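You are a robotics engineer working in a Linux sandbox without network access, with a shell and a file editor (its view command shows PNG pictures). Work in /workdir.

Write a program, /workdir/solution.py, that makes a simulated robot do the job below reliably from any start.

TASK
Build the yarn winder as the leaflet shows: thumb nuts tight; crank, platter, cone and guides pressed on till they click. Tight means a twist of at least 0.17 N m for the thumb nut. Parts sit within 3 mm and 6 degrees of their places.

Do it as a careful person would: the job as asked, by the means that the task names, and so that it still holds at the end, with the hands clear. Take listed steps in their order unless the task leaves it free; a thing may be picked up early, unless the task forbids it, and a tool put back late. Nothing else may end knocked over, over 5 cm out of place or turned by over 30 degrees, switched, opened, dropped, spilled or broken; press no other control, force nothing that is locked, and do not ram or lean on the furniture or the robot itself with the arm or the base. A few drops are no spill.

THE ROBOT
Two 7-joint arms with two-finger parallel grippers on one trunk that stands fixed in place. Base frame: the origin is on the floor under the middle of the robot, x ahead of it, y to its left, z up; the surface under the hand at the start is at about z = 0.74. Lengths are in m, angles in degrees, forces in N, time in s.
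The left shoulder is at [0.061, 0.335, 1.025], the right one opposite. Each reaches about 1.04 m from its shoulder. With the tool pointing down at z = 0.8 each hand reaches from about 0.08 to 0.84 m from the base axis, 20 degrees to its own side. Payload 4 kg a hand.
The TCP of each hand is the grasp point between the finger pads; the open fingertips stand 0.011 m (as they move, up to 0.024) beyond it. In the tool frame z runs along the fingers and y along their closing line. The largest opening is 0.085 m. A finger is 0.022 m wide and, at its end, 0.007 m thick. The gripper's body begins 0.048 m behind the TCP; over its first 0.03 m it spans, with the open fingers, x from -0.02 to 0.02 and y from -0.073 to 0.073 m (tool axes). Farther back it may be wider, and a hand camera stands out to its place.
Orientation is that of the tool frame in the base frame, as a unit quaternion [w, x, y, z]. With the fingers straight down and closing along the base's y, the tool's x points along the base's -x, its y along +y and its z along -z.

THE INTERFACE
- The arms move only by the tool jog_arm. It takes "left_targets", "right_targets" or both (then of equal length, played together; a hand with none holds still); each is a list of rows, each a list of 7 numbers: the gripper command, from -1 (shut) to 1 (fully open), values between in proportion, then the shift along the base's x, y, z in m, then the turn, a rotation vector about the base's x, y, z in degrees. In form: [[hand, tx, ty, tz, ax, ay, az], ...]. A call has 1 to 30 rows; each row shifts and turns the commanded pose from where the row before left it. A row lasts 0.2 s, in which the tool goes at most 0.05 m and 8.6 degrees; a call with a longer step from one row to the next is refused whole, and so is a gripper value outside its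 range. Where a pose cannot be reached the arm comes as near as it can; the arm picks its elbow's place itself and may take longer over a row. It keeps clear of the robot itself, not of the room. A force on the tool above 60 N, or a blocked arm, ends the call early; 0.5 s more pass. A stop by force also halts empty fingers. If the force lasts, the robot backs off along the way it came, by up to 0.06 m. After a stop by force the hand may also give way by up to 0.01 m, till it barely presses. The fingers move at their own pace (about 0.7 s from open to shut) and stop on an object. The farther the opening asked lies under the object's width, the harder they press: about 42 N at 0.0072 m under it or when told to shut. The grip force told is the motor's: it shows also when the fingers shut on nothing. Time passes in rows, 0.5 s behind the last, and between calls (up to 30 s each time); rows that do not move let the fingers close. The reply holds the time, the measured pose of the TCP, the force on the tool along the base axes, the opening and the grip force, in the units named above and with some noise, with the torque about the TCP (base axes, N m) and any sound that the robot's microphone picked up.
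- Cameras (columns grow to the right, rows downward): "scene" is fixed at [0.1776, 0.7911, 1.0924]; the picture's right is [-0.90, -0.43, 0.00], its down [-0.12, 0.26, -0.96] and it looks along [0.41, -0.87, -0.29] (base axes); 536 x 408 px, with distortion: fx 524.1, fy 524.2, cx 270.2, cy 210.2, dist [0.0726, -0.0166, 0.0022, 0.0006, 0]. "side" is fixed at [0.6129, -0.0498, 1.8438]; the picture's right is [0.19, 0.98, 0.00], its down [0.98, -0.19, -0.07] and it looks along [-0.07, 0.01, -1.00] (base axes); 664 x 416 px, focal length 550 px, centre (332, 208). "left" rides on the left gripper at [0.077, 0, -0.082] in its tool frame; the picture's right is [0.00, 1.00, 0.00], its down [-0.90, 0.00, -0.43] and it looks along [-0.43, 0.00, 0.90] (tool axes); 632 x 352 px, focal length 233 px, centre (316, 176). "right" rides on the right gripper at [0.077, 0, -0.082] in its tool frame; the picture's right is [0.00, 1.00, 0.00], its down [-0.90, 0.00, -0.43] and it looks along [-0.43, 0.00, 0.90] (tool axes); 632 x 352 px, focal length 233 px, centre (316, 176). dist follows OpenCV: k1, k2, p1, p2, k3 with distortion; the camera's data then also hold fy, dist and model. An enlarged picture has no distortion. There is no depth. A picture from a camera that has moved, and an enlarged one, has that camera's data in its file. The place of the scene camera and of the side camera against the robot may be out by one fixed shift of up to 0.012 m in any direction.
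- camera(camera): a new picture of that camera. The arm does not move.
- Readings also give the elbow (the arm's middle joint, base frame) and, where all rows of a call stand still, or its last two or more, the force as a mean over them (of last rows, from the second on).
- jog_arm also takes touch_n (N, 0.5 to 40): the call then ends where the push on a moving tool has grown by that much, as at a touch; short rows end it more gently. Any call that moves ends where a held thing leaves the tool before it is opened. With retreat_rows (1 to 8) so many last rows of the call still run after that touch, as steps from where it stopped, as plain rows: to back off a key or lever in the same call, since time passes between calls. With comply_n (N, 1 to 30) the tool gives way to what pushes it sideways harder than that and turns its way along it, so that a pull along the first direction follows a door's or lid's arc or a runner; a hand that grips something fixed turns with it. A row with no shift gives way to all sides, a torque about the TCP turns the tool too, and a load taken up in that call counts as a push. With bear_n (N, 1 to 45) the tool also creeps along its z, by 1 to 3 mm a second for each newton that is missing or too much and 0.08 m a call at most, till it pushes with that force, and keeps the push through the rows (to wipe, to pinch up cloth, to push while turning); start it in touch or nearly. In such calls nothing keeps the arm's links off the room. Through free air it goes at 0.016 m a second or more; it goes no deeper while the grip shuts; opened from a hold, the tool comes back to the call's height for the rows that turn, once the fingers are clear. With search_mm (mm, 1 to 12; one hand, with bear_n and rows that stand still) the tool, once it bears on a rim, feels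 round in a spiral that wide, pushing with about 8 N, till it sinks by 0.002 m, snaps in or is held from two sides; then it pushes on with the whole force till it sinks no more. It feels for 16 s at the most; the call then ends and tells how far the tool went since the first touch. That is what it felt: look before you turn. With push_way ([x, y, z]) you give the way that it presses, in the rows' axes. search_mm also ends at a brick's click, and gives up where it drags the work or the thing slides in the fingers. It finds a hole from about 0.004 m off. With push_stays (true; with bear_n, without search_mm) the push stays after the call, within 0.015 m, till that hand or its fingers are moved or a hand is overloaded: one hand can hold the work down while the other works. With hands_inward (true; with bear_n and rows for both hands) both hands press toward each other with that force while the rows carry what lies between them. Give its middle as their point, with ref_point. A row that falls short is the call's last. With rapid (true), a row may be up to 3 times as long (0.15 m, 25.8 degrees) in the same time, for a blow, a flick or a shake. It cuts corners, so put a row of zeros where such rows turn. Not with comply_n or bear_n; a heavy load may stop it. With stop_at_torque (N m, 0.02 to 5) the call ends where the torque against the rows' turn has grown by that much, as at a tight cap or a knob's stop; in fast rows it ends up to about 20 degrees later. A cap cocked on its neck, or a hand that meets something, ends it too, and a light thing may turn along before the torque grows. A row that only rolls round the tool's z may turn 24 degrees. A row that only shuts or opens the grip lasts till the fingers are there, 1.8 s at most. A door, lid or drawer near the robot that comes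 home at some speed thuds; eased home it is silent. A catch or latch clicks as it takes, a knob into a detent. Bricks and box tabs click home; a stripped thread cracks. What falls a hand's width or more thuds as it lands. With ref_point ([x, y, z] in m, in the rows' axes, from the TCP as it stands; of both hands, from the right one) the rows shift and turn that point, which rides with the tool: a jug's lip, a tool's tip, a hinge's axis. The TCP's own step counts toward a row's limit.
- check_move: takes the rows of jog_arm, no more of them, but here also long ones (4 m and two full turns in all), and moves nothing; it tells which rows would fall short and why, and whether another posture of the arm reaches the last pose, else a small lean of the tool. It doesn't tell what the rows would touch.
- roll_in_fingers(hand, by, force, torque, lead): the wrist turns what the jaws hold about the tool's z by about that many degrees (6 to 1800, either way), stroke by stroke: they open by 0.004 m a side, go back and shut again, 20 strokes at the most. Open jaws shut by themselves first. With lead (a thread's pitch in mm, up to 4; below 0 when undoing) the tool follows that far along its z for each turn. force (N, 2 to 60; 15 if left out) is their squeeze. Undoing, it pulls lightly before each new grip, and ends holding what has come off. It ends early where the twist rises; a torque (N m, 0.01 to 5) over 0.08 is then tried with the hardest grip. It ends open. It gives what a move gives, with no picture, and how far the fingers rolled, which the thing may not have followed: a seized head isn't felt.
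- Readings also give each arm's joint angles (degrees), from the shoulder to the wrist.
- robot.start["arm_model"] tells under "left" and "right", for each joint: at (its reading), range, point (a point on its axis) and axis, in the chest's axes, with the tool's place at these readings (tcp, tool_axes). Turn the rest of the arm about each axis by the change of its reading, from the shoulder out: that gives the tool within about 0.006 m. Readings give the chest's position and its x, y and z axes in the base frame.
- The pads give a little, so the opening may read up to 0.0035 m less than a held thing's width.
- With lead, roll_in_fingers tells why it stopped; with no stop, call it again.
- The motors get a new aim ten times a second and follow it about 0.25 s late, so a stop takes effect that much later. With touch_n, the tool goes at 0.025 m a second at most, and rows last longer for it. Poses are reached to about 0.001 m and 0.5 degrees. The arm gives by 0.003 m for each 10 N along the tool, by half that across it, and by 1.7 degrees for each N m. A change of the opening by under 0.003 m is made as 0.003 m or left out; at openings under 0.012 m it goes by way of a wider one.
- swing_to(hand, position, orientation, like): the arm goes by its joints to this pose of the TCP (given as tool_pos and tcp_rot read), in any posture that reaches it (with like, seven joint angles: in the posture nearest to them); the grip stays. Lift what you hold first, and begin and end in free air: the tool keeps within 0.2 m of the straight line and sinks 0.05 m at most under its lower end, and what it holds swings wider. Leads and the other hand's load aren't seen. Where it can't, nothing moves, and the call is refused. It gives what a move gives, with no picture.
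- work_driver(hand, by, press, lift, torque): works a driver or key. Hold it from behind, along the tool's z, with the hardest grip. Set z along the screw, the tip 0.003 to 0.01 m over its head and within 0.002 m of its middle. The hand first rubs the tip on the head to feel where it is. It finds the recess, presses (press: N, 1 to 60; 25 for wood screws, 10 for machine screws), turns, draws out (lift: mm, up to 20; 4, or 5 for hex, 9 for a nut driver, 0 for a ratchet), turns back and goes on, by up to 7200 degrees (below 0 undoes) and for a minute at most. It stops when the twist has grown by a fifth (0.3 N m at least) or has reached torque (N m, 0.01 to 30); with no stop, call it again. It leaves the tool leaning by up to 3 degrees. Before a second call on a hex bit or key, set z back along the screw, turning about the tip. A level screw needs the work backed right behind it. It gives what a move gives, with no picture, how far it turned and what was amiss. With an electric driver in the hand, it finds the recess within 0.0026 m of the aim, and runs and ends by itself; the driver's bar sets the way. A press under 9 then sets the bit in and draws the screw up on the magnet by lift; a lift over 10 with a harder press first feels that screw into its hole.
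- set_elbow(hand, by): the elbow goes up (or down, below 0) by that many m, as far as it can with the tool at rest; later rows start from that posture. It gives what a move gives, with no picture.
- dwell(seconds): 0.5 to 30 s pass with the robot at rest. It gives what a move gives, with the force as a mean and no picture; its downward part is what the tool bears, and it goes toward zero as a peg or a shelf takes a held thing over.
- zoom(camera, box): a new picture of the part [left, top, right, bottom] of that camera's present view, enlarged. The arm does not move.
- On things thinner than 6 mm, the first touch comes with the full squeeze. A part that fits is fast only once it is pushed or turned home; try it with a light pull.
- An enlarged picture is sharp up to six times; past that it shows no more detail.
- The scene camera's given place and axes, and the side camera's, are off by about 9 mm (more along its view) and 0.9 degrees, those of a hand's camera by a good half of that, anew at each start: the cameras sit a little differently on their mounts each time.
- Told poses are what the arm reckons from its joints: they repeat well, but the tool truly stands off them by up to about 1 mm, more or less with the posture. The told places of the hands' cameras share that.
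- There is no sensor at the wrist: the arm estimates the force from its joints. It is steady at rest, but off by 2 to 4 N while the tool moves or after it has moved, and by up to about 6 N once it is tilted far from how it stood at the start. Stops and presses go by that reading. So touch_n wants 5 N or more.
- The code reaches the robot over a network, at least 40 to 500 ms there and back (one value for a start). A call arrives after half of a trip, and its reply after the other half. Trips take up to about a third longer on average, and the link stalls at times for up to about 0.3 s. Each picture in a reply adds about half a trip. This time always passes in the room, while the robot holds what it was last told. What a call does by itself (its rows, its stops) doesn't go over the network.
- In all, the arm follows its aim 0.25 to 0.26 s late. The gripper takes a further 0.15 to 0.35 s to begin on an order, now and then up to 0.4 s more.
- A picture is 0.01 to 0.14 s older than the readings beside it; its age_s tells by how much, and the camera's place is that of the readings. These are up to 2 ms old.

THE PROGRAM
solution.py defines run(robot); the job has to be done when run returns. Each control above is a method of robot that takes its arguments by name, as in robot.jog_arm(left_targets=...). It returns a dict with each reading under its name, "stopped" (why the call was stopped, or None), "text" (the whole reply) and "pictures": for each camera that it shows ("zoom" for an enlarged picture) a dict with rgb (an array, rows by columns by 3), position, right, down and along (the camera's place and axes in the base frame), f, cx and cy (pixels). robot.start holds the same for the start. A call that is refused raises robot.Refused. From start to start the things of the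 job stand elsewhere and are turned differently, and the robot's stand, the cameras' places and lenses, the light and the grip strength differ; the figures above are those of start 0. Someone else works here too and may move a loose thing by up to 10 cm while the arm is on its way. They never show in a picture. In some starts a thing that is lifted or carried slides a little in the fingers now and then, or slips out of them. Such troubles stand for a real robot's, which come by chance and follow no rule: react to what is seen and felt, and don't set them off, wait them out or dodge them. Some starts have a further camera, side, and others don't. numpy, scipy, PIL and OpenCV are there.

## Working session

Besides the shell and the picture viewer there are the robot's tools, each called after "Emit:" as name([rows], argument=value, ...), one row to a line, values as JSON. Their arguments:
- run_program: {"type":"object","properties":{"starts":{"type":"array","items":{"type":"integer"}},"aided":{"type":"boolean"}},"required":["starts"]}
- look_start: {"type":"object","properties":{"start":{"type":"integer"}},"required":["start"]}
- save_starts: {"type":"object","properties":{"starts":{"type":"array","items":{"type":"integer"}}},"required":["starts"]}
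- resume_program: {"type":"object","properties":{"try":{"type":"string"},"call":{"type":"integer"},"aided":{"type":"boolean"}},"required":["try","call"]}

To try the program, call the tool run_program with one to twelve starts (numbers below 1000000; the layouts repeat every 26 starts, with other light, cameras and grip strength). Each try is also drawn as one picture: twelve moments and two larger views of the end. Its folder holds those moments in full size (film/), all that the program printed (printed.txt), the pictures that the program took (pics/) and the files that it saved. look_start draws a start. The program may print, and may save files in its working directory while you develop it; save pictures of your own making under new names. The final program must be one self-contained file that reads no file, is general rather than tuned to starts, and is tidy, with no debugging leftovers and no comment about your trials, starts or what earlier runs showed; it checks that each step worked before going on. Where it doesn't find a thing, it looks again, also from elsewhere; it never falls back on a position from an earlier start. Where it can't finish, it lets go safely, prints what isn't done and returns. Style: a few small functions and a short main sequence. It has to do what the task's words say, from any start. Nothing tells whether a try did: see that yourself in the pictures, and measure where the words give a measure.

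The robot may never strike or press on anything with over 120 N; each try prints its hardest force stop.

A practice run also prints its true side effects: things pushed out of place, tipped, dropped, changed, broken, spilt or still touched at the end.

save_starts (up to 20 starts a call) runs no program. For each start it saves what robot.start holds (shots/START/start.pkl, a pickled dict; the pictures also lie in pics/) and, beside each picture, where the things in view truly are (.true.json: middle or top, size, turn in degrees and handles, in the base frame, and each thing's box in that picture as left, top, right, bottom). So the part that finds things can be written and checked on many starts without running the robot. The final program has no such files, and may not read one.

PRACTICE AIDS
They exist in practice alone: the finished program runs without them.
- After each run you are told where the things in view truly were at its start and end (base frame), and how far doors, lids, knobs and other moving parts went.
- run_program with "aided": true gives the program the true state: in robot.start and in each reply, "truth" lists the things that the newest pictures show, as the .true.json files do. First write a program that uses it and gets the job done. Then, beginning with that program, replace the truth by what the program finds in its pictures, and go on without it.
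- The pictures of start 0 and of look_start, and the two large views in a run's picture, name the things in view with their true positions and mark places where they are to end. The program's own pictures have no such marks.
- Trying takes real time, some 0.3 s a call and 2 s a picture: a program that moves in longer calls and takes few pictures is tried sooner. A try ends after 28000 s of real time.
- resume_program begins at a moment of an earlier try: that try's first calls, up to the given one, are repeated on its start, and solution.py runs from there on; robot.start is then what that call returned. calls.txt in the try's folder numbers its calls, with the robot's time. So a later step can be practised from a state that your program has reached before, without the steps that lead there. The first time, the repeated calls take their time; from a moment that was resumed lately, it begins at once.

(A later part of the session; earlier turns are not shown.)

```bash
cd /workdir; cat src/50_calib.py src/60_search.py
```

```text
# ---------------------------------------------------------------- calibration

PADS = Part("pads", [BLACK], [block((-9.6, 9.6), (42.45 * side, 50.7 * side), (-27, 10.27)) for side in (-1, 1)],
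            flanks=[block((-6, 12), (44 * side, 60 * side), (-40, 2)) for side in (-1, 1)])


def spot_base(view):
    """The base's pose from a bright oblong with a dark surround in a plan of the picture, or None."""
    cell, size = 4 * MM, 260
    plan_pose = frame(view.at_height(view.centre, 0)) @ frame(cell * np.array([-size / 2, -size / 2, 0]))
    cells = np.dstack([*np.indices((size, size)), np.zeros((size, size))])
    plan = read(view.rgb.min(2), view.project(apply(plan_pose, cell * cells))).astype(np.float32)
    across = cell * (cells[:80, :80] - (39.5, 39.5, 0))
    found = []
    for angle in range(-90, 90, 3):
        beyond = (np.abs(apply(spin(-angle), across))[..., :2] - (0.06, 0.14)).max(2)
        inner, border = beyond < 0, (beyond >= 0) & (beyond < 0.015)
        contrast = cv2.filter2D(plan, -1, np.float32(inner / inner.sum() - border / border.sum()))
        i, j = np.unravel_index(contrast.argmax(), contrast.shape)
        found.append((contrast.max(), angle, plan_pose @ frame(cell * np.array([i - 0.5, j - 0.5, 0])) @ spin(angle)))
    pose = max(found, key=lambda item: item[:2])[2]
    balance(view.hand, [view], pose)
    view = view.renewed()
    pose = refine(BASE, pose, [view], (8, 6, 4, 3, 2, 2))
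    holes = np.array([hole.mean(0) for hole in BASE.top.holes])
    pose = min(pose, pose @ spin(180), key=lambda p: read(view.rgb, view.project(apply(p, holes))).sum())
    return frame(pose[:3, 3]) @ spin(heading(pose[:, 0])) if agreement(BASE, pose, [view]) > 0.6 else None


def balance(hand, views, base_pose=np.eye(4)):
    """Set a camera's white balance by the board beside the base."""
    grid = np.array(list(product(np.linspace(-0.1, 0.1, 21), np.linspace(0.16, 0.3, 8), [BOARD_Z])))
    points = apply(base_pose, np.vstack([grid, grid * (1, -1, 1)]))
    colours = np.vstack([read(v.picture["rgb"], v.project(points))[v.shows(v.project(points))] for v in views])
    if len(colours) > 20:
        hand.gain = BOARD_RGB / np.maximum(np.median(colours, 0), 1)


def spot_pads(hand, views):
    """Shift a camera's place till the drawn pads cover the dark shapes that stay the same in all its views."""
    view = views[0].renewed(masked=False)
    brightest = cv2.GaussianBlur(np.max([v.hsv[..., 2] for v in views], 0), (0, 0), 1.5)
    points, normals = outline(view, PADS, view.tool)
    shifts = MM * np.array(list(product(np.arange(-12, 12.1, 1.5), repeat=3)))
    pixels = view.project(points - (shifts @ view.pose[:3, :3].T)[:, None])
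    contrast = np.log(read(brightest, pixels + 2 * normals) / (read(brightest, pixels - 2 * normals) + 1) + 0.1)
    hand.mount = hand.mount @ frame(shifts[contrast.sum(1).argmax()])


def calibrate(hand, views):
    """Find how the camera sits on its mount, and where the bench is, from the open fingers and the base in several views."""
    balance(hand, views)
    spot_pads(hand, views)
    for reach in (5, 3, 2, 1.5, 1):
        seen = []
        for view in views:
            bare, view = view.renewed(masked=False), view.renewed()
            own = refine(BASE, np.eye(4), [view], (14, 10, 6, 3), (10, 2)) if reach > 3 else np.eye(4)
            for picture, part, pose in ((view, BASE, own), (bare, PADS, view.tool)):
                points, normals = outline(picture, part, pose)
                if len(points) >= 8:
                    found = edges(picture, part, points, normals, reach * MM * (0.6 if part is PADS else 1))
                    seen.append((view, part, apply(inv(pose), points), normals, *found))

        def changes(x):
            return frame(x[:3] * MM, x[3:6]), frame(x[6:9] * MM, x[9] * UP)

        def misses(x):
            mount, bench = changes(x)
            rows = [0.02 * x]
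            for view, part, points, normals, found, weights in seen:
                view.pose = view.told @ hand.mount @ mount
                pixels = view.project(apply(view.tool if part is PADS else bench, points))
                rows.append(((pixels - found) * normals).sum(1) * weights)
            return np.concatenate(rows)

        mount, bench = changes(least_squares(misses, np.zeros(10), loss="soft_l1", f_scale=0.3).x)
        hand.mount, hand.bench = hand.mount @ mount, hand.bench @ bench
    return [view.renewed() for view in views]


# ---------------------------------------------------------------- finding the parts

LEVEL = (0.05, 0.05, 30)  # the doubt about the turn of a thing that stands flat


def support(points):
    """The height of what lies under each point: base, board or table."""
    over = [((points > solid.min(0)) & (points < solid.max(0)))[..., :2].all(-1) for solid in (BASE.corners, BOARD)]
    return np.select(over, [0, BOARD_Z], TABLE_Z)


def blobs(part, view):
    """The middles of the patches of the part's colour that are about its size and lie in the working area."""
    mask = cv2.morphologyEx(np.uint8(view.mask(*part.patches[0][0])), cv2.MORPH_OPEN, np.ones((3, 3)))
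    _, _, stats, middles = cv2.connectedComponentsWithStats(mask)
    size = np.prod(np.sort(np.ptp(part.marks, axis=0))[1:])
    for area, middle in zip(stats[1:, cv2.CC_STAT_AREA], middles[1:]):
        point = view.at_height(middle, 0)
        on_bench = clearance(point[None], [WORKING_AREA]) < 0 < clearance(np.linspace(point, view.pose[:3, 3], 40), [LEAFLET])
        if on_bench and 0.1 < area / view.scale(point) ** 2 / size < 3:
            yield middle


def laid(part, turn, view, pixel, floor):
    """The pose, turned thus, in which the part lies on a floor of this height with its coloured middle at this pixel."""
    middle = apply(turn, part.marks.mean(0))
    height = floor + turn[2, 3] + middle[2] - apply(turn, part.corners)[:, 2].min()
    return frame(view.at_height(pixel, height) - middle) @ turn


def colour_match(part, pose, views):
    """How well the part's colours fill its silhouette, and end at its outline and holes, in the views that show it."""
    scores = []
    for view, (colours, marks) in product(views, part.patches):
        mask, pixels = view.mask(*colours), view.project(apply(pose, marks))
        shown = view.shows(pixels)
        if shown.mean() > 0.6:
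            middle = pixels.mean(0)
            hull = cv2.convexHull(np.float32(pixels))[:, 0] - middle
            ring = np.vstack([hull + (np.roll(hull, 1, 0) - hull) * share for share in (0, 0.33, 0.67)])
            ring += ring / (norm(ring, axis=1)[:, None] + 1e-9) * 4 * MM * view.scale(pose[:3, 3])
            holes = sum(read(mask, view.project(apply(pose, hole.mean(0)))) for hole in part.top.holes if not part.round)
            inner = middle + 0.9 * (pixels[shown] - middle)
            scores.append(read(mask, inner).mean() - read(mask, middle + ring).mean() - 0.08 * holes)
    return np.sum(scores) / (len(scores) + 0.3)


def showing(part, pose, views):
    """The five views, at most, that show the part largest."""
    views = [view for view in views if view.shows(view.project(apply(pose, part.marks))).mean() > 0.6]
    return sorted(views, key=lambda view: -view.scale(pose[:3, 3]))[:5]


def fit(part, pose, views, level):
    """Refine a rough pose, with a gear's teeth turned to where the views show them."""
    views, turn = showing(part, pose, views), LEVEL if level else 30
    pose = refine(part, pose, views, (10, 7, 5, 4, 3), (20, 0.1 if part.teeth else turn), fine=False)
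    if part.teeth:
        turned = [pose @ spin(angle) for angle in np.linspace(-180, 180, 8, endpoint=False) / part.teeth]
        pose = max(turned, key=lambda p: agreement(part, p, views))
    return refine(part, pose, views, slack=(20, turn))


def credit(part, pose, views, obstacles):
    """How well a pose fits the edges in the views; less if the part would float or be sunk into the bench."""
    corners = apply(pose, part.corners)
    sunk = (np.minimum(support(corners), part.seat[2, 3]) - corners[:, 2]).max()
    misfit = max(sunk, clearance(apply(pose, part.skin), obstacles))
    return agreement(part, pose, showing(part, pose, views)) - max(misfit - 1.5 * MM, 0) / 0.02


def rough_poses(part, view, pixel, views):
    """For each way in which the part can lie at a patch, the best few poses by colour, with their scores."""
    found = []
    for rest in part.rests:
        step = 360 if part.round and tilt(rest) % 180 < 1 else 45 if part.round and tilt(rest) < 35 else 12
        point = apply(laid(part, rest, view, pixel, BOARD_Z), part.marks.mean(0))
        floors = {float(support(point))}
        if support(np.linspace(point, view.at_height(pixel, 0.06), 5)).max() > BOARD_Z:
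            floors |= {0, 0.014, 0.028, 0.042, 0.06}
        near = [other for other in views if other.shows(other.project(np.array([point, point + 0.04 * UP]))).any()]
        poses = [laid(part, spin(angle) @ rest, view, pixel, floor) for angle in range(0, 360, step) for floor in floors]
        scored = [(colour_match(part, pose, near), pose) for pose in poses]
        found += sorted(scored, key=lambda guess: -guess[0])[:4 if step == 45 else 2]
    return sorted(found, key=lambda guess: -guess[0])


def guesses(part, views, taken):
    """Rough poses at the three likeliest patches of the part's colour, leaving out those at the taken points."""
    spots, patches = list(taken), []
    for view, pixel in ((view, pixel) for view in views for pixel in blobs(part, view)):
        if all(norm(view.project(spot) - pixel) > 10 * MM * view.scale(spot) for spot in spots):
            patches.append(rough_poses(part, view, pixel, views))
            spots.append(apply(patches[-1][0][1], part.marks.mean(0)))
    for found in sorted(patches, key=lambda found: -found[0][0])[:3]:
        yield from (pose for score, pose in found if score > max(0.15, found[0][0] - 0.3))


def search(part, views, others, obstacles):
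    """The pose that best explains the views, starting with the one last known; None if none does."""
    best, found = 0.5, None
    if part.pose is not None:
        pose = fit(part, part.pose, views, tilt(part.pose) < 1)
        score = credit(part, pose, views, obstacles)
        note('hint', part.name, pose, score)
        if score > 0.88:
            return pose
        if score > 0.6:
            best, found = score - 0.1, pose
    taken = [apply(other.pose, other.marks.mean(0)) for other in others]
    for guess in guesses(part, views, taken):
        pose = fit(part, guess, views, tilt(guess) < 1)
        score = credit(part, pose, views, obstacles) * max(colour_match(part, pose, views), 0) ** 0.5
        score -= 0.04 * (tilt(guess) > 1) + 0.04 * (tilt(guess) > 120)
        if score > best and all(norm(apply(pose, part.marks.mean(0)) - point) > 12 * MM for point in taken):
            best, found = score, pose
    note('search', part.name, found, best)
    return found


def apart(part, pose, other):
    """How far two poses of a part lie from each other, at the worst of its ends; a round part's spin doesn't count."""
    ends = np.outer((part.corners[:, 2].min(), part.corners[:, 2].max()), UP) if part.round else part.corners
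    return norm(apply(pose, ends) - apply(other, ends), axis=1).max()
```

```bash
cd /workdir; cat src/65_plan.py src/70_bench.py
```

```text
# ---------------------------------------------------------------- choosing a hold

STAND_OFF = 0.05  # how far the hand stands back before and after a hold
SPREAD = 13  # by how much (mm) the fingers open wider than what they take


@dataclass
class Hold:
    """A way to take a part: the tool's pose in the part's axes."""
    pose: np.ndarray
    width: float
    cost: float = 0

    @property
    def spread(self):
        return min(self.width + SPREAD, FULL_OPENING)


def backed(tool, distance=STAND_OFF):
    return tool @ frame(-distance * UP)


def raised(pose, height):
    return frame(height * UP) @ pose


@cache
def holds(part):
    """The holds that pinch a part along one of its grips and touch it nowhere else, the firmest first."""
    found, own = [], [Hull(solid) for solid in part.body]
    for rank, grip in enumerate(part.grips):
        tip = fingertip(grip.width)
        line = MM * np.array([(*grip.at, z) for z in np.arange(*grip.heights, 0.5)])
        for angle, lean, depth, offset in product(grip.spins, range(-180, 180, 10), (0, 2, 4, 6, 9, 13), (0, -4, 4, -8, 8)):
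            pose = frame(line.mean(0)) @ spin(angle) @ pitch(lean) @ DOWN @ place(offset, 0, depth - tip)
            x, _, z = apply(inv(pose), line).T / MM
            covered = np.sum((np.abs(x) < 10) & (z < tip - 1) & (z > tip - 36))
            if covered >= 6 and clearance(apply(pose, hand_skin(grip.width + 5)), own, 2 * MM) > 1.5 * MM:
                slant = min(abs(lean) / 50, (lean / 50) ** 2) + (depth < 4) * abs(lean) / 60
                found.append(Hold(pose, grip.width, 0.6 * rank + slant + abs(offset) / 10 + 2 * max(1 - covered / min(len(line), 44), 0)))
    return sorted(found, key=lambda hold: hold.cost)


def room(tool, hold, obstacles):
    """The hand's clearance in a hold, and on its way there."""
    stages = ((0, hold.width), (0, hold.spread), (0.015, hold.spread), (0.03, hold.spread), (STAND_OFF, FULL_OPENING))
    least = 8 * MM
    for back, opening in stages:
        if least > 0:
            least = clearance(apply(backed(tool, back), hand_skin(opening)), obstacles, least)
    return least


def easiest(hand, options, hold, obstacles, limit=np.inf):
    """Of pairs of a cost and a part's pose, the one that the hand holds most easily, with its whole cost; under a limit."""
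    costs, poses = map(np.array, zip(*options))
    tools = poses @ hold.pose
    lean, skew = np.arccos(np.clip(-tools[:, 2, 2], -1, 1)) / (np.pi / 2), np.abs(tools[:, 2, 1])
    costs = np.where((lean < 1.07) & (skew < 0.6), costs + lean ** 2 + skew ** 2, np.inf)
    if costs.min() < limit:
        costs += np.maximum(hand.strain(tools), hand.strain(raised(backed(tools), 0.03)))
    best = (limit, None)
    for k in np.argsort(costs):
        if costs[k] >= best[0]:
            break
        clear = room(tools[k], hold, obstacles) / MM
        cost = costs[k] + (8 - clear) / 8 + max(3 - clear, 0)
        if clear > 1.5 and cost < best[0]:
            best = (cost, poses[k])
    return best


def spun(part, pose):
    """The poses that look the same as this one, as options."""
    count = part.teeth or (24 if part.round else 1)
    return [(0, pose @ spin(360 * k / count)) for k in range(count)]


def plan(part, goals, hands, obstacles):
    """The hand, the part's pose and the hold with which it is best taken to one of the goals; None if there is no way."""
    best, found, starts = 20, None, spun(part, part.pose)
    for hold, hand in product(holds(part), hands):
        limit = best - hold.cost
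        if limit > 0:
            taking, start = easiest(hand, starts, hold, obstacles, limit)
            putting, goal = easiest(hand, goals, hold, obstacles, limit - taking) if start is not None else (0, None)
            if goal is not None:
                best, found = hold.cost + taking + putting, (hand, start, hold)
    return found


def stopovers(part, obstacles):
    """Poses on the two freest spots of the board in which a part can be left; the handier for the next hold, the cheaper."""
    standing = [hull for hull in obstacles if hull.high[2] > BOARD_Z + MM]
    options = []
    for side in (1, -1):
        spots = [np.array([x, side * y, BOARD_Z]) for y in (0.24, 0.21, 0.27, 0.3) for x in (0, -0.03, 0.03, -0.06, 0.06)]
        spot = max(spots, key=lambda point: clearance(point + lathe((35, 5), (15, 5)), standing, 0.035))
        for rest, angle, half in product(part.stands, range(0, 360, 15), (0, 180) if part.round else (0,)):
            turn = spin(angle) @ rest @ spin(half)
            foot = np.append(apply(turn, part.middle)[:2], apply(turn, part.corners)[:, 2].min())
            awkward = abs(wrapped(heading(turn[:, 2]) - 125 * side)) / 50 if tilt(rest) > 60 else 0
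            if clearance(apply(frame(spot - foot) @ turn, part.skin), standing) > 8 * MM:
                options.append((tilt(rest) / 25 + awkward, frame(spot - foot) @ turn))
    return options


# ---------------------------------------------------------------- moving about and looking

class Bench:
    """The two hands and what is known of the parts."""

    def __init__(self, robot):
        self.hands = [Hand(robot, name) for name in ("left", "right")]
        self.parts = kit()
        self.working = self.hands[1]  # the hand that moved last; it is parked before the other one starts
        self.surveys = 0

    def others(self, but):
        return [part for part in self.parts if part.pose is not None and part is not but]

    def obstacles(self, but=None):
        return FIXTURES + [Hull(apply(part.pose, solid)) for part in self.others(but) for solid in part.body]

    def travel(self, hand, goal):
        """Rise as far as the way needs, swing over and come down at the goal."""
        if self.working is not hand:
            self.park()
        self.working = hand
        points = hand_skin(FULL_OPENING)
        if hand.load:
            points = np.vstack([hand_skin(hand.hold.width), apply(inv(hand.hold.pose), hand.load.skin)])
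        obstacles, here = self.obstacles(but=hand.load), hand.pose
        drift = hand["joint angles"] * hand.signs - hand.posture(here)
        for level in min(here[2, 3], goal[2, 3]) + np.arange(0, 0.4, 0.01):
            start, end = hand.lifted(here, level), hand.lifted(goal, level)
            way = np.linspace(hand.posture(start) + drift, hand.posture(end), 25)
            if all(clearance(apply(hand.pose_at(angles), points), obstacles) > 0.02 for angles in way):
                break
        else:
            raise Setback("no clear way was found")
        if level > here[2, 3]:
            hand.move(start)
        stops = np.linspace(way[0], way[-1], 2 + int(np.abs(way[-1] - way[0])[:6].max() / 45))
        for leg in zip(stops, stops[1:]):
            hand.swing(*leg)
        if norm(end - goal) > MM:
            hand.move(goal, stride=0.02)

    def park(self):
        hand = self.working
        self.travel(hand, hand.shoulder @ frame((0.3, 0.16 * hand.side, 0.05)) @ spin(180) @ DOWN)

    def look(self, hand, point, distance, roll, radius=None):
        """A view of a point from about this distance; with a radius, enlarged."""
        obstacles = self.obstacles()
        for back, lean, share in product((0, 0.05, 0.1), (12, 25, 38), (1, 0.5, 0)):
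            pose = hand.aimed(np.array(point), distance + back, 180 + share * roll, lean)
            if hand.strain(pose) < 1.2 and clearance(apply(pose, hand_skin(FULL_OPENING)), obstacles) > 0.025:
                self.travel(hand, pose)
                hand.call("dwell", seconds=0.5)
                return hand.view(point, radius) if radius else hand.view()
        raise Setback("no place was found to look from")

    def find_base(self):
        """Put the bench's axes on the base."""
        for (y, roll), hand in product(((0, -50), (0.15, 50), (-0.15, 0), (0.3, -30), (-0.3, 30)), self.hands):
            pose = spot_base(self.look(hand, (0, y, 0), 0.42, roll))
            if pose is not None:
                for each in self.hands:
                    each.bench = each.bench @ pose
                return
        raise Setback("the winder's base was not found")

    def calibrate(self, hand):
        return calibrate(hand, [self.look(hand, (0, 0, 0), *stop) for stop in ((0.3, -70), (0.27, 0), (0.3, 70))])

    def survey(self, hand):
        """Wide views of this hand's half of the bench, from other places each time."""
        x, turn = ((0.03, 0), (-0.06, -40), (0.09, 30))[self.surveys % 3]
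        stops = ((0, 40),) * (self.surveys > 0) + ((0.15, 0), (0.33, 70), (0.42, 0))
        return [self.look(hand, (x, y * hand.side, 0), 0.34, (roll + turn) * hand.side) for y, roll in stops]

    def find_parts(self, views=()):
        """Look over the whole bench and find every loose part, those with a known place first."""
        views = list(views)
        for hand in sorted(self.hands, key=lambda hand: hand is not self.working):
            views += self.survey(hand)
        self.surveys += 1
        loose = [part for part in self.parts if not part.done]
        for part in sorted(loose, key=lambda part: part.pose is None):
            part.pose = search(part, views, self.others(part), self.obstacles(part))
        for first, twin in zip(loose, loose[1:]):
            if np.array_equal(first.corners, twin.corners):
                first.pose, twin.pose = sorted((first.pose, twin.pose),
                                               key=lambda pose: np.inf if pose is None else apart(first, pose, first.seat))

    def locate(self, part):
        """Measure a part's pose in two close views; where it isn't, look over the whole bench."""
        for _ in range(3):
            if part.pose is None:
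                self.find_parts()
            if part.pose is not None:
                middle = apply(part.pose, part.middle)
                hand = self.hands[int(middle[1] < 0)]
                views = [self.look(hand, middle, 0.25, roll, part.radius + 0.03) for roll in (-50, 50)]
                part.pose = search(part, views, self.others(part), self.obstacles(part))
            if part.pose is not None:
                return
        raise Setback(f"the {part.name} was not found")
```

```bash
cd /workdir; cat src/80_work.py dev/e4.py dev/harness.py dev/mk.py dev/off.py
```

```text
# ---------------------------------------------------------------- taking and putting

HOVER = 8 * MM  # how far above its pin or hole a part waits for the last look
TOUCH = 8  # N


def close_look(hand, part, pose):
    return hand.view(apply(pose, part.middle), part.radius + 12 * MM)


def follow(part, guesses, view, slack):
    """Refine the guesses, the likeliest first, till the view bears one out. Returns the best; None if none is good."""
    best, found = 0.6, None
    for guess, turn in product(guesses, (0, 180 / part.teeth) if part.teeth else (0,)):
        pose = refine(part, guess @ spin(turn), [view], (4, 3, 2, 1.5, 1, 1), slack)
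        score = agreement(part, pose, [view])
        if score > best:
            best, found = score, pose
        if best > 0.8:
            break
    note('follow', part.name, found, best)
    return found


def confirm(hand, part, pose):
    """Make sure by a close look that the part is about at this pose, and note where exactly."""
    shifts = sorted(product((0, -5, 5), (0, -5, 5), (0, -4, 4)), key=norm)
    guesses = (nudged(pose, MM * np.array(shift)) for shift in shifts)
    note('confirm', pose)
    found = follow(part, guesses, close_look(hand, part, pose), (5, LEVEL if tilt(pose) < 1 else 5))
    part.pose = pose if found is None else found
    if found is None:
        raise Setback(f"the {part.name} is not where it should be")


def gauge(hand):
    """Measure how the load sits in the fingers. Returns how far it had shifted."""
    part, before = hand.load, inv(hand.hold.pose)
    if not hand.holding:
        raise Setback(f"the {part.name} is not in the fingers")
    view = close_look(hand, part, hand.pose @ before)
    view.pose = hand.camera @ hand.mount
    slips = sorted(product((0, -5, 5), (0, 5, -5, 10), (0, -5, 5, -10, 10)), key=norm)
    note('gauge', before)
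    held = follow(part, (place(x, 0, z) @ pitch(2 * turn) @ before for x, z, turn in slips), view, (5, 5))
    if held is None:
        raise Setback(f"the {part.name} does not sit in the fingers as it should")
    hand.hold = replace(hand.hold, pose=inv(held))
    return apart(part, before, held)


def pinch(bench, part, hand, pose, hold):
    """Check from close by that the part lies at this pose, then close the fingers on it."""
    bench.travel(hand, backed(pose @ hold.pose))
    hand.move(pause=1)
    confirm(hand, part, pose)
    tool = part.pose @ hold.pose
    if room(tool, hold, bench.obstacles(but=part)) < -MM:
        raise Setback(f"the {part.name} needs another hold")
    hand.open_to(hold.spread)
    hand.move(backed(tool, 0.03), pause=1)
    if hand.jog(tool, stride=0.003, touch_n=TOUCH) and norm((hand.pose - tool)[:3, 3]) > 2.5 * MM:
        raise Setback(f"the fingers met something on their way to the {part.name}")
    hand.open_to(0)
    if abs(hand.opening - hold.width) > 6:
        hand.open_to(hold.spread)
        raise Setback(f"the fingers did not close on the {part.name}")
    hand.load, hand.hold = part, replace(hold, pose=inv(part.pose) @ hand.pose)


def take(bench, part, hand, pose, hold):
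    pinch(bench, part, hand, pose, hold)
    hand.move(raised(hand.pose, STAND_OFF), stride=0.01, pause=1)
    gauge(hand)


def carry(bench, hand, goals, height):
    """Bring the load to this height over the easiest of the goals, and return that goal."""
    goal = easiest(hand, goals, hand.hold, bench.obstacles(but=hand.load))[1]
    if goal is None:
        raise Setback(f"the {hand.load.name} cannot be put down as it is held")
    bench.travel(hand, raised(goal @ hand.hold.pose, height + 0.025))
    hand.move(raised(goal @ hand.hold.pose, height), stride=0.01, pause=2)
    return goal


def lower(hand, goal, height):
    """Feel the way down from this height over the goal. Returns how far above it the load stopped."""
    tool = goal @ hand.hold.pose
    hand.move(raised(tool, height), stride=0.003, pause=1)
    hand.jog(raised(tool, -3 * MM), stride=0.0015, touch_n=TOUCH)
    if not hand.holding:
        raise Setback(f"the {hand.load.name} is not in the fingers")
    note('short', (hand.pose - tool)[2, 3] / MM)
    return (hand.pose - tool)[2, 3]


def let_go(hand):
    """Open the fingers and draw back."""
    hand.load.pose, hand.load = hand.pose @ inv(hand.hold.pose), None
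    hand.open_to(hand.hold.spread)
    hand.move(backed(hand.pose), stride=0.015)
    hand.open_to(FULL_OPENING)


def set_down(bench, hand):
    """Leave the load on a free spot of the board or, failing that, where it was taken from."""
    part = hand.load
    goal = carry(bench, hand, stopovers(part, bench.obstacles(but=part)) + [(20, part.pose)], 0.02)
    lower(hand, goal, 0.02)
    let_go(hand)


def fetch(bench, part, goals):
    """Get the part into a hand that can put it at one of the goals, if need be by way of free spots."""
    for _ in range(4):
        obstacles = bench.obstacles(but=part)
        direct = plan(part, goals, bench.hands, obstacles)
        way = direct or plan(part, stopovers(part, obstacles), bench.hands, obstacles)
        if way is None:
            break
        note('plan', part.name, 'direct' if direct else 'stopover', way[0].name, way[2].width, way[2].pose, way[2].cost)
        take(bench, part, *way)
        if direct:
            return way[0]
        set_down(bench, way[0])
        bench.locate(part)
    raise Setback(f"no hold was found for the {part.name}")


# ---------------------------------------------------------------- assembling

TORQUE = 0.3  # N m, with a margin over the 0.17 that counts as tight


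def is_crank(part):
    return part.name == "crank"


def seats(bench, part):
    """The poses in which the part may go on, as options. A gear's teeth must fall between the idler's."""
    idler = bench.parts[0]
    if part.teeth and part is not idler:
        toward = heading((part.seat - idler.pose)[:, 3])
        phase = (180 - idler.teeth * (toward - heading(idler.pose[:, 0]))) / part.teeth
        return spun(part, part.seat @ spin(toward + 180 - phase))
    if is_crank(part):
        return [(abs(angle) / 400, part.seat @ spin(angle)) for angle in range(-165, 181, 15)]
    return spun(part, part.seat)


def askew(part):
    """By how many degrees the part has to turn to point as in the leaflet."""
    return wrapped(heading(part.seat[:, 0]) - heading(part.pose[:, 0]))


def off_seat(part):
    """How far the part is from its seat, however the crank points."""
    return apart(part, part.pose, part.seat @ spin(-askew(part)) if is_crank(part) else part.seat)


def sight_base(hand):
    """Put the hand's bench axes on the base as it is seen from here, which takes out the arm's own error."""
    view = hand.view()
    base = refine(BASE, np.eye(4), [view], (6, 4, 3, 2, 1.5, 1), (2, 0.3))
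    note('base', base, agreement(BASE, base, [view]))
    if agreement(BASE, base, [view]) > 0.6:
        hand.bench = hand.bench @ frame(base[:3, 3]) @ spin(heading(base[:, 0]))


def insert(bench, hand, goals):
    """Put the load on its pin or into its hole, feeling round for it if it doesn't go on at once."""
    part = hand.load
    for _ in range(3):
        goal = carry(bench, hand, goals, part.lead_in + HOVER)
        if gauge(hand) < 4 * MM:
            break
    sight_base(hand)
    ring = [(0, 0)] + [(radius, angle) for radius in (1.3, 2.6) for angle in range(0, 360, int(78 / radius))]
    for radius, angle in ring:
        aim = nudged(goal, apply(spin(angle), (radius * MM, 0, 0)))
        short = lower(hand, aim, part.lead_in + HOVER / 2)
        for _ in range(3 if part.teeth else 0):
            if part.play < short < 13 * MM:
                aim = aim @ spin(100 / part.teeth)
                short = lower(hand, aim, 13 * MM)
        if short < part.play:
            return
        hand.move(raised(hand.pose, part.lead_in + HOVER / 2 - short), stride=0.003)
    raise Setback(f"the {part.name} does not go on")


def press(hand):
    """Push straight down, harder each time, till a click is heard."""
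    start = hand.pose
    for force, stride in ((20, 0.001), (32, 0.001), (40, 0.002)):
        if not hand.clicked:
            hand.jog(raised(start, -29 * stride), stride=stride, touch_n=force)
    return hand.clicked


def put_on(bench, part):
    """Fetch a part and leave it on its seat; with the fingers upright, one that clicks is pressed home at once."""
    goals = seats(bench, part)
    hand = fetch(bench, part, goals)
    hand.clicked = False
    insert(bench, hand, goals)
    if part.fastening == "snap" and not is_crank(part) and tilt(hand.pose @ DOWN) < 35:
        press(hand)
    part.fast = part.fastening == "snap" and hand.clicked
    let_go(hand)
    confirm(hand, part, part.pose)


def upright(point, opening, angle):
    """The tool's pose with the fingers straight down and their tips at this point."""
    return frame(point + fingertip(opening) * MM * UP) @ spin(angle) @ DOWN


def reach_down(bench, hand, point, opening):
    """Bring the fingertips to 10 mm over a point, turned so that they have ease and room. Returns the pose at the point."""
    obstacles = bench.obstacles()
    tool = min((upright(point, opening, angle) for angle in range(0, 360, 15)),
               key=lambda pose: hand.strain(pose) - 100 * clearance(apply(raised(pose, 0.01), hand_skin(opening)), obstacles))
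    bench.travel(hand, raised(tool, STAND_OFF))
    hand.open_to(opening)
    hand.move(raised(tool, 0.01), stride=0.01, pause=1)
    return tool


def tighten(bench, hand, nut):
    """Run a thumb nut down its stud till it resists with the torque twice running."""
    point, opening, resisted = nut.seat[:3, 3] + 9.5 * MM * UP, nut.grips[0].width + 11, 0
    reach_down(bench, hand, point + 6 * MM * UP, opening)
    for _ in range(8):
        hand.jog(upright(point, opening, heading(-hand.pose[:, 0])), stride=0.003, touch_n=TOUCH)
        stopped = hand.call("roll_in_fingers", hand=hand.name, by=1800, lead=1, torque=TORQUE)
        resisted = resisted + 1 if "torque asked" in str(stopped) else 0
        hand.open_to(opening)
        if resisted == 2:
            break
    nut.fast = resisted == 2
    hand.move(raised(hand.pose, STAND_OFF), stride=0.015)
    hand.open_to(FULL_OPENING)


def swivel(bench, hand, crank):
    """Take the crank by its hub as it sits on the shaft, turn it as the leaflet shows and press it home."""
    def way(hold):
        return np.array([nudged(crank.pose @ hold.pose, turn=angle * UP) for angle in np.linspace(0, askew(crank), 10)])

    hubs = [Hold(upright(8 * MM * UP, 24, angle), 24) for angle in (0, 180)]
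    pinch(bench, crank, hand, crank.pose, min(hubs, key=lambda hold: hand.strain(way(hold)).max()))
    hand.clicked = False
    hand.move(*way(hand.hold)[1:], pause=2)
    crank.fast = press(hand)
    let_go(hand)


def click_home(bench, hand, part):
    """Press a part that sits loosely on its seat with the shut fingertips."""
    top = part.corners[norm(part.corners[:, :2], axis=1) < 0.02, 2].max()
    tool = reach_down(bench, hand, apply(part.pose, top * UP), 0)
    hand.clicked = False
    hand.jog(raised(tool, -5 * MM), stride=0.0015, touch_n=TOUCH)
    part.fast = press(hand)
    hand.move(raised(tool, STAND_OFF), stride=0.015)
    hand.open_to(FULL_OPENING)


def install(bench, part):
    """One attempt at a step of the leaflet, from wherever the part is."""
    bench.locate(part)
    if off_seat(part) > part.play + MM:
        put_on(bench, part)
    if off_seat(part) > part.play + 2 * MM:
        raise Setback(f"the {part.name} is not on its seat")
    if part.fastening and not part.fast:
        fasten = tighten if part.fastening == "thread" else swivel if is_crank(part) else click_home
        fasten(bench, bench.working, part)
        confirm(bench.working, part, part.seat)
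        if not part.fast or off_seat(part) > 4 * MM:
            raise Setback(f"the {part.name} is not fast")
    part.done = True


def recover(bench):
    """Come clear of the work after a setback, with empty fingers."""
    hand = bench.working
    if hand.holding:
        hand.jog(hand.lifted(hand.pose, hand.pose[2, 3] + 0.03), stride=0.01)
        set_down(bench, hand)
    if hand.load:
        hand.load.pose, hand.load = None, None
    if hand.pose[2, 3] < 0.2:
        hand.jog(backed(hand.pose, 0.03), stride=0.01)
    hand.open_to(FULL_OPENING)
def body(b):
    if not EMBED:
        b.find_base();V=[]
        for h in b.hands: V+=b.calibrate(h)
        b.find_parts(V)
        checkpoint(b,'surveyed')
    for part in b.parts:
        if part.done: continue
        for attempt in range(8):
            try:
                if attempt: recover(b);checkpoint(b,f'setback {part.name} {attempt}')
                install(b,part);break
            except Setback as s:
                print(str(s)[:70]);note('SETBACK',s)
        else: print('NOT DONE',part.name);return
        checkpoint(b,'placed '+part.name)
    b.park();print('ALL DONE')
def run(robot): harness(robot,body)


# ================= development harness (not part of the final program)
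import pickle, time, base64, traceback
KNOWN = ("time", "left_", "right_", "chest", "left joints", "right joints")
class Logged:
    def __init__(s, robot, n=0):
        s.robot, s.start, s.Refused, s.n, s.b = robot, robot.start, robot.Refused, n, None
        s.f = open('log.txt', 'w'); s.pics = {}; s.truth = None
    def log(s, *a):
        print(*a, file=s.f, flush=True)
    def __getattr__(s, name):
        def call(**k):
            s.n += 1
            hn = k.get('hand') or k.get('camera') or ('left' if 'left_targets' in k else 'right' if 'right_targets' in k else None)
            hn = hn or (s.b.working.name if s.b and s.b.working else 'left')
            desc = {a: (np.round(v, 2).tolist() if isinstance(v, (list, float)) else v) for a, v in k.items() if 'targets' not in a and a not in ('hand', 'camera', 'position', 'orientation', 'like')}
            rows = k.get(hn + '_targets')
            if rows: t = np.sum(rows, 0); desc['rows'] = f'{len(rows)} g{rows[-1][0]:.2f} {np.round(t[1:4]*1e3,1).tolist()} {np.round(t[4:],1).tolist()}'
            try: r = getattr(s.robot, name)(**k)
            except s.Refused as e:
                s.n -= 1
                s.log('   #', name, hn, desc, 'REFUSED', e, np.round(k.get('like', 0), 1).tolist(), [h['joint angles'] for h in s.b.hands]); raise
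            s.truth = r.get('truth', s.truth)
            if name in ('camera', 'zoom'):
                s.pics[s.n] = list(r['pictures'].values())[0]; s.log(s.n, name, hn[0]); return r
            h = [h for h in s.b.hands if h.name == hn][0]
            p = inv(h.bench) @ frame(r[hn + '_tool_pos'], Rotation.from_quat(np.roll(r[hn + '_tcp_rot'], -1)).as_rotvec(degrees=True))
            extra = [l for l in r['text'].split('\n') if not l.startswith(KNOWN) and l.strip()]
            keys = {a: v for a, v in r.items() if not a.startswith(KNOWN + ('stopped',)) and a not in ('text', 'pictures', 'stopped', 'truth')}
            s.log(s.n, f"{r['time']:.0f}s", name, hn[0], ' '.join(f'{a}={v}' for a, v in desc.items()), '->', np.round(p[:3, 3] * 1e3, 1).tolist(), f't{tilt(p@DOWN):.1f} h{heading(p[:,1]):.1f}',
                  'F', np.round(r[hn + '_ft_force'], 1).tolist(), 'T', np.round(r[hn + '_torque'], 2).tolist(), f"o{r[hn+'_opening']*1e3:.1f} g{r[hn+'_gripper_force']:.0f}", ' | '.join(extra).replace('the force on the tool changed by as much as was asked; the commanded pose now lies on the row\'s line, as far along as the tool got', 'TOUCH'), (list(keys) or '') if VERBOSE else '')
            return r
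        return call
VERBOSE = True
def fmt(p):
    return 'None' if p is None else f"{np.round(p[:3,3]*1e3,1).tolist()} z{np.round(np.degrees(np.arcsin(np.clip(p[:2,2],-1,1))),1).tolist()} t{tilt(p):.1f} h{heading(p[:,0]):.1f}"
def state(b):
    H = [dict({k: v for k, v in h.__dict__.items() if k not in ('robot', 'wide', 'load', 'hold', 'reading')}, reading={k: v for k, v in h.reading.items() if k not in ('pictures', 'text', 'truth', 'arm_model')},
              wide=dict(h.wide, rgb=h.wide['rgb'].shape), load=h.load and b.parts.index(h.load), hold=h.hold and dict(h.hold.__dict__)) for h in b.hands]
    return dict(H=H, V=b.surveys, P=[(p.pose, p.done, p.fast) for p in b.parts], W=b.hands.index(b.working), n=getattr(b.hands[0].robot, 'n', 0))
def restore(robot, S):
    b = Bench.__new__(Bench); b.parts = kit(); b.hands = []; b.surveys = S.get('V', 1)
    for p, (pose, done, fast) in zip(b.parts, S['P']):
        p.pose, p.done, p.fast = pose, done, fast is True
    for d in S['H']:
        h = Hand.__new__(Hand); h.clicked = False; h.__dict__.update(d); h.robot = robot
        h.wide = dict(d['wide'], rgb=np.zeros(d['wide']['rgb'], np.uint8)); h.load = None if d['load'] is None else b.parts[d['load']]; h.hold = d['hold'] and Hold(**d['hold'])
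        b.hands.append(h)
    b.working = b.hands[S['W'] or 0]
    return b
STATES = {}
def checkpoint(b, name):
    R = b.hands[0].robot
    STATES[name] = pickle.loads(pickle.dumps(state(b))); R.log('== checkpoint', name, R.n)
    pickle.dump(STATES, open('states.pkl', 'wb'))
EMBED = None
LOG = None
def note(*a):
    if LOG: LOG.log('   #', *[fmt(x) if isinstance(x, np.ndarray) and x.shape == (4, 4) else np.round(x, 2) if isinstance(x, (float, np.ndarray, np.floating)) else x for x in a])
def harness(robot, body):
    global LOG
    S = EMBED and pickle.loads(base64.b64decode(EMBED))
    LOG = R = Logged(robot, S['n'] if S else 0)
    R.b = b = restore(R, S) if S else Bench(R)
    try: body(b)
    except Exception as e:
        R.log(traceback.format_exc()); print('FAILED', repr(e))
    finally:
        checkpoint(b, 'end')
        pickle.dump(R.pics, open('pics.pkl', 'wb'))
"""mk.py experiment.py [run_dir checkpoint]: build solution.py with the harness"""
import sys,glob,pickle,base64,py_compile
s=''.join(open(f).read() for f in sorted(glob.glob('/workdir/src/*.py')))+open('/workdir/dev/harness.py').read()
if len(sys.argv)>2:
    S=pickle.load(open(f'/workdir/runs/{sys.argv[2]}/states.pkl','rb'))[sys.argv[3]]
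    s+=f'EMBED={base64.b64encode(pickle.dumps(S))!r}\n';print('resume at call',S['n'])
s+=open(sys.argv[1]).read()
open('/workdir/solution.py','w').write(s);py_compile.compile('/workdir/solution.py',doraise=True)
"""offline helpers"""
import sys,pickle,time,json,glob,os
sys.path.insert(0,'/workdir')
src=''.join(open(f).read() for f in sorted(glob.glob('/workdir/src/*.py')))
exec(compile(src,'src','exec'),globals())
np.set_printoptions(precision=4,suppress=True,linewidth=160)
class Fake:
    def __init__(s,start): s.start=start
def load(run,i):
    d=pickle.load(open(f'/workdir/runs/{run}_start{i}/views.pkl','rb'))
    r=Fake(d['start']);return d,{n:Hand(r,n) for n in('left','right')}
def truth(i):
    out={}
    for f in glob.glob(f'/workdir/shots/{i%26}/**/*.true.json',recursive=True):
        t=json.load(open(f));t=t if isinstance(t,list) else t.get('things',t)
        for o in t: out[(o['name'],tuple(o['centre']))]=o
    return list(out.values())
def tbase(i):
    c=[o for o in truth(i) if o['name']=='winder base'][0]['centre'];return frame((c[0],c[1],0.766))
def save(img,name='/tmp/a.png'): cv2.imwrite(name,np.clip(img,0,255).astype(np.uint8)[...,::-1])
def mont(imgs,cols):
    imgs=list(imgs)+[np.zeros_like(imgs[0])]*(-len(imgs)%cols)
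    return np.vstack([np.hstack(imgs[k:k+cols]) for k in range(0,len(imgs),cols)])
def draw(v,items,s=1,fine=True):
    img=cv2.resize(np.clip(v.rgb,0,255).astype(np.uint8),None,fx=s,fy=s,interpolation=cv2.INTER_CUBIC)
    for part,pose in items:
        p,n=outline(v,part,pose,fine)
        for u in v.project(p): cv2.circle(img,tuple(int(k) for k in np.round((u+.5)*s-.5)),0,(0,255,0),-1)
    return img
def calibrated(run,i):
    d,H=load(run,i);V=[]
    for n,h in H.items():
        h.bench=nudged(tbase(i),(0.004,-0.004,0.002))
        V+=calibrate(h,[View(d[n+'cal'][k],h,85) for k in (1,2,3)]);V+=[View(p,h,85) for p in d[n+'sur']]
    return H,V
def close(run,i):
    d=pickle.load(open(f'/workdir/runs/{run}_start{i}/views.pkl','rb'))
    H={n:Hand(Fake(d['start']),n) for n in('left','right')}
    for n,h in H.items(): h.bench,h.mount,h.gain=d['cal'][n]
    V={k:[View(p,H[n],85) for n,p in d[k]] for k in d if k in d['poses'] or k=='survey'}
    return d,H,V
exec(open('/workdir/dev/harness.py').read())
def logged(run):
    """states and pictures of a run; view(n) uses the calibration of the next checkpoint"""
    S=pickle.load(open(f'/workdir/runs/{run}/states.pkl','rb'));P=pickle.load(open(f'/workdir/runs/{run}/pics.pkl','rb'))
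    L={int(l.split()[0]):l for l in open(f'/workdir/runs/{run}/log.txt') if l[0].isdigit()}
    def view(n):
        st=min([s for s in S.values() if s['n']>=n],key=lambda s:s['n']);b=restore(Fake(None),st)
        h=b.hands[L[n].split()[2]=='r'];m=n
        while ' g' not in L[m] or '->' not in L[m]: m-=1
        import re;o=float(re.search(r' o([\d.]+) g',L[m]).group(1))
        return View(P[n],h,o)
    return S,P,view
K={p.name:p for p in kit()}
```

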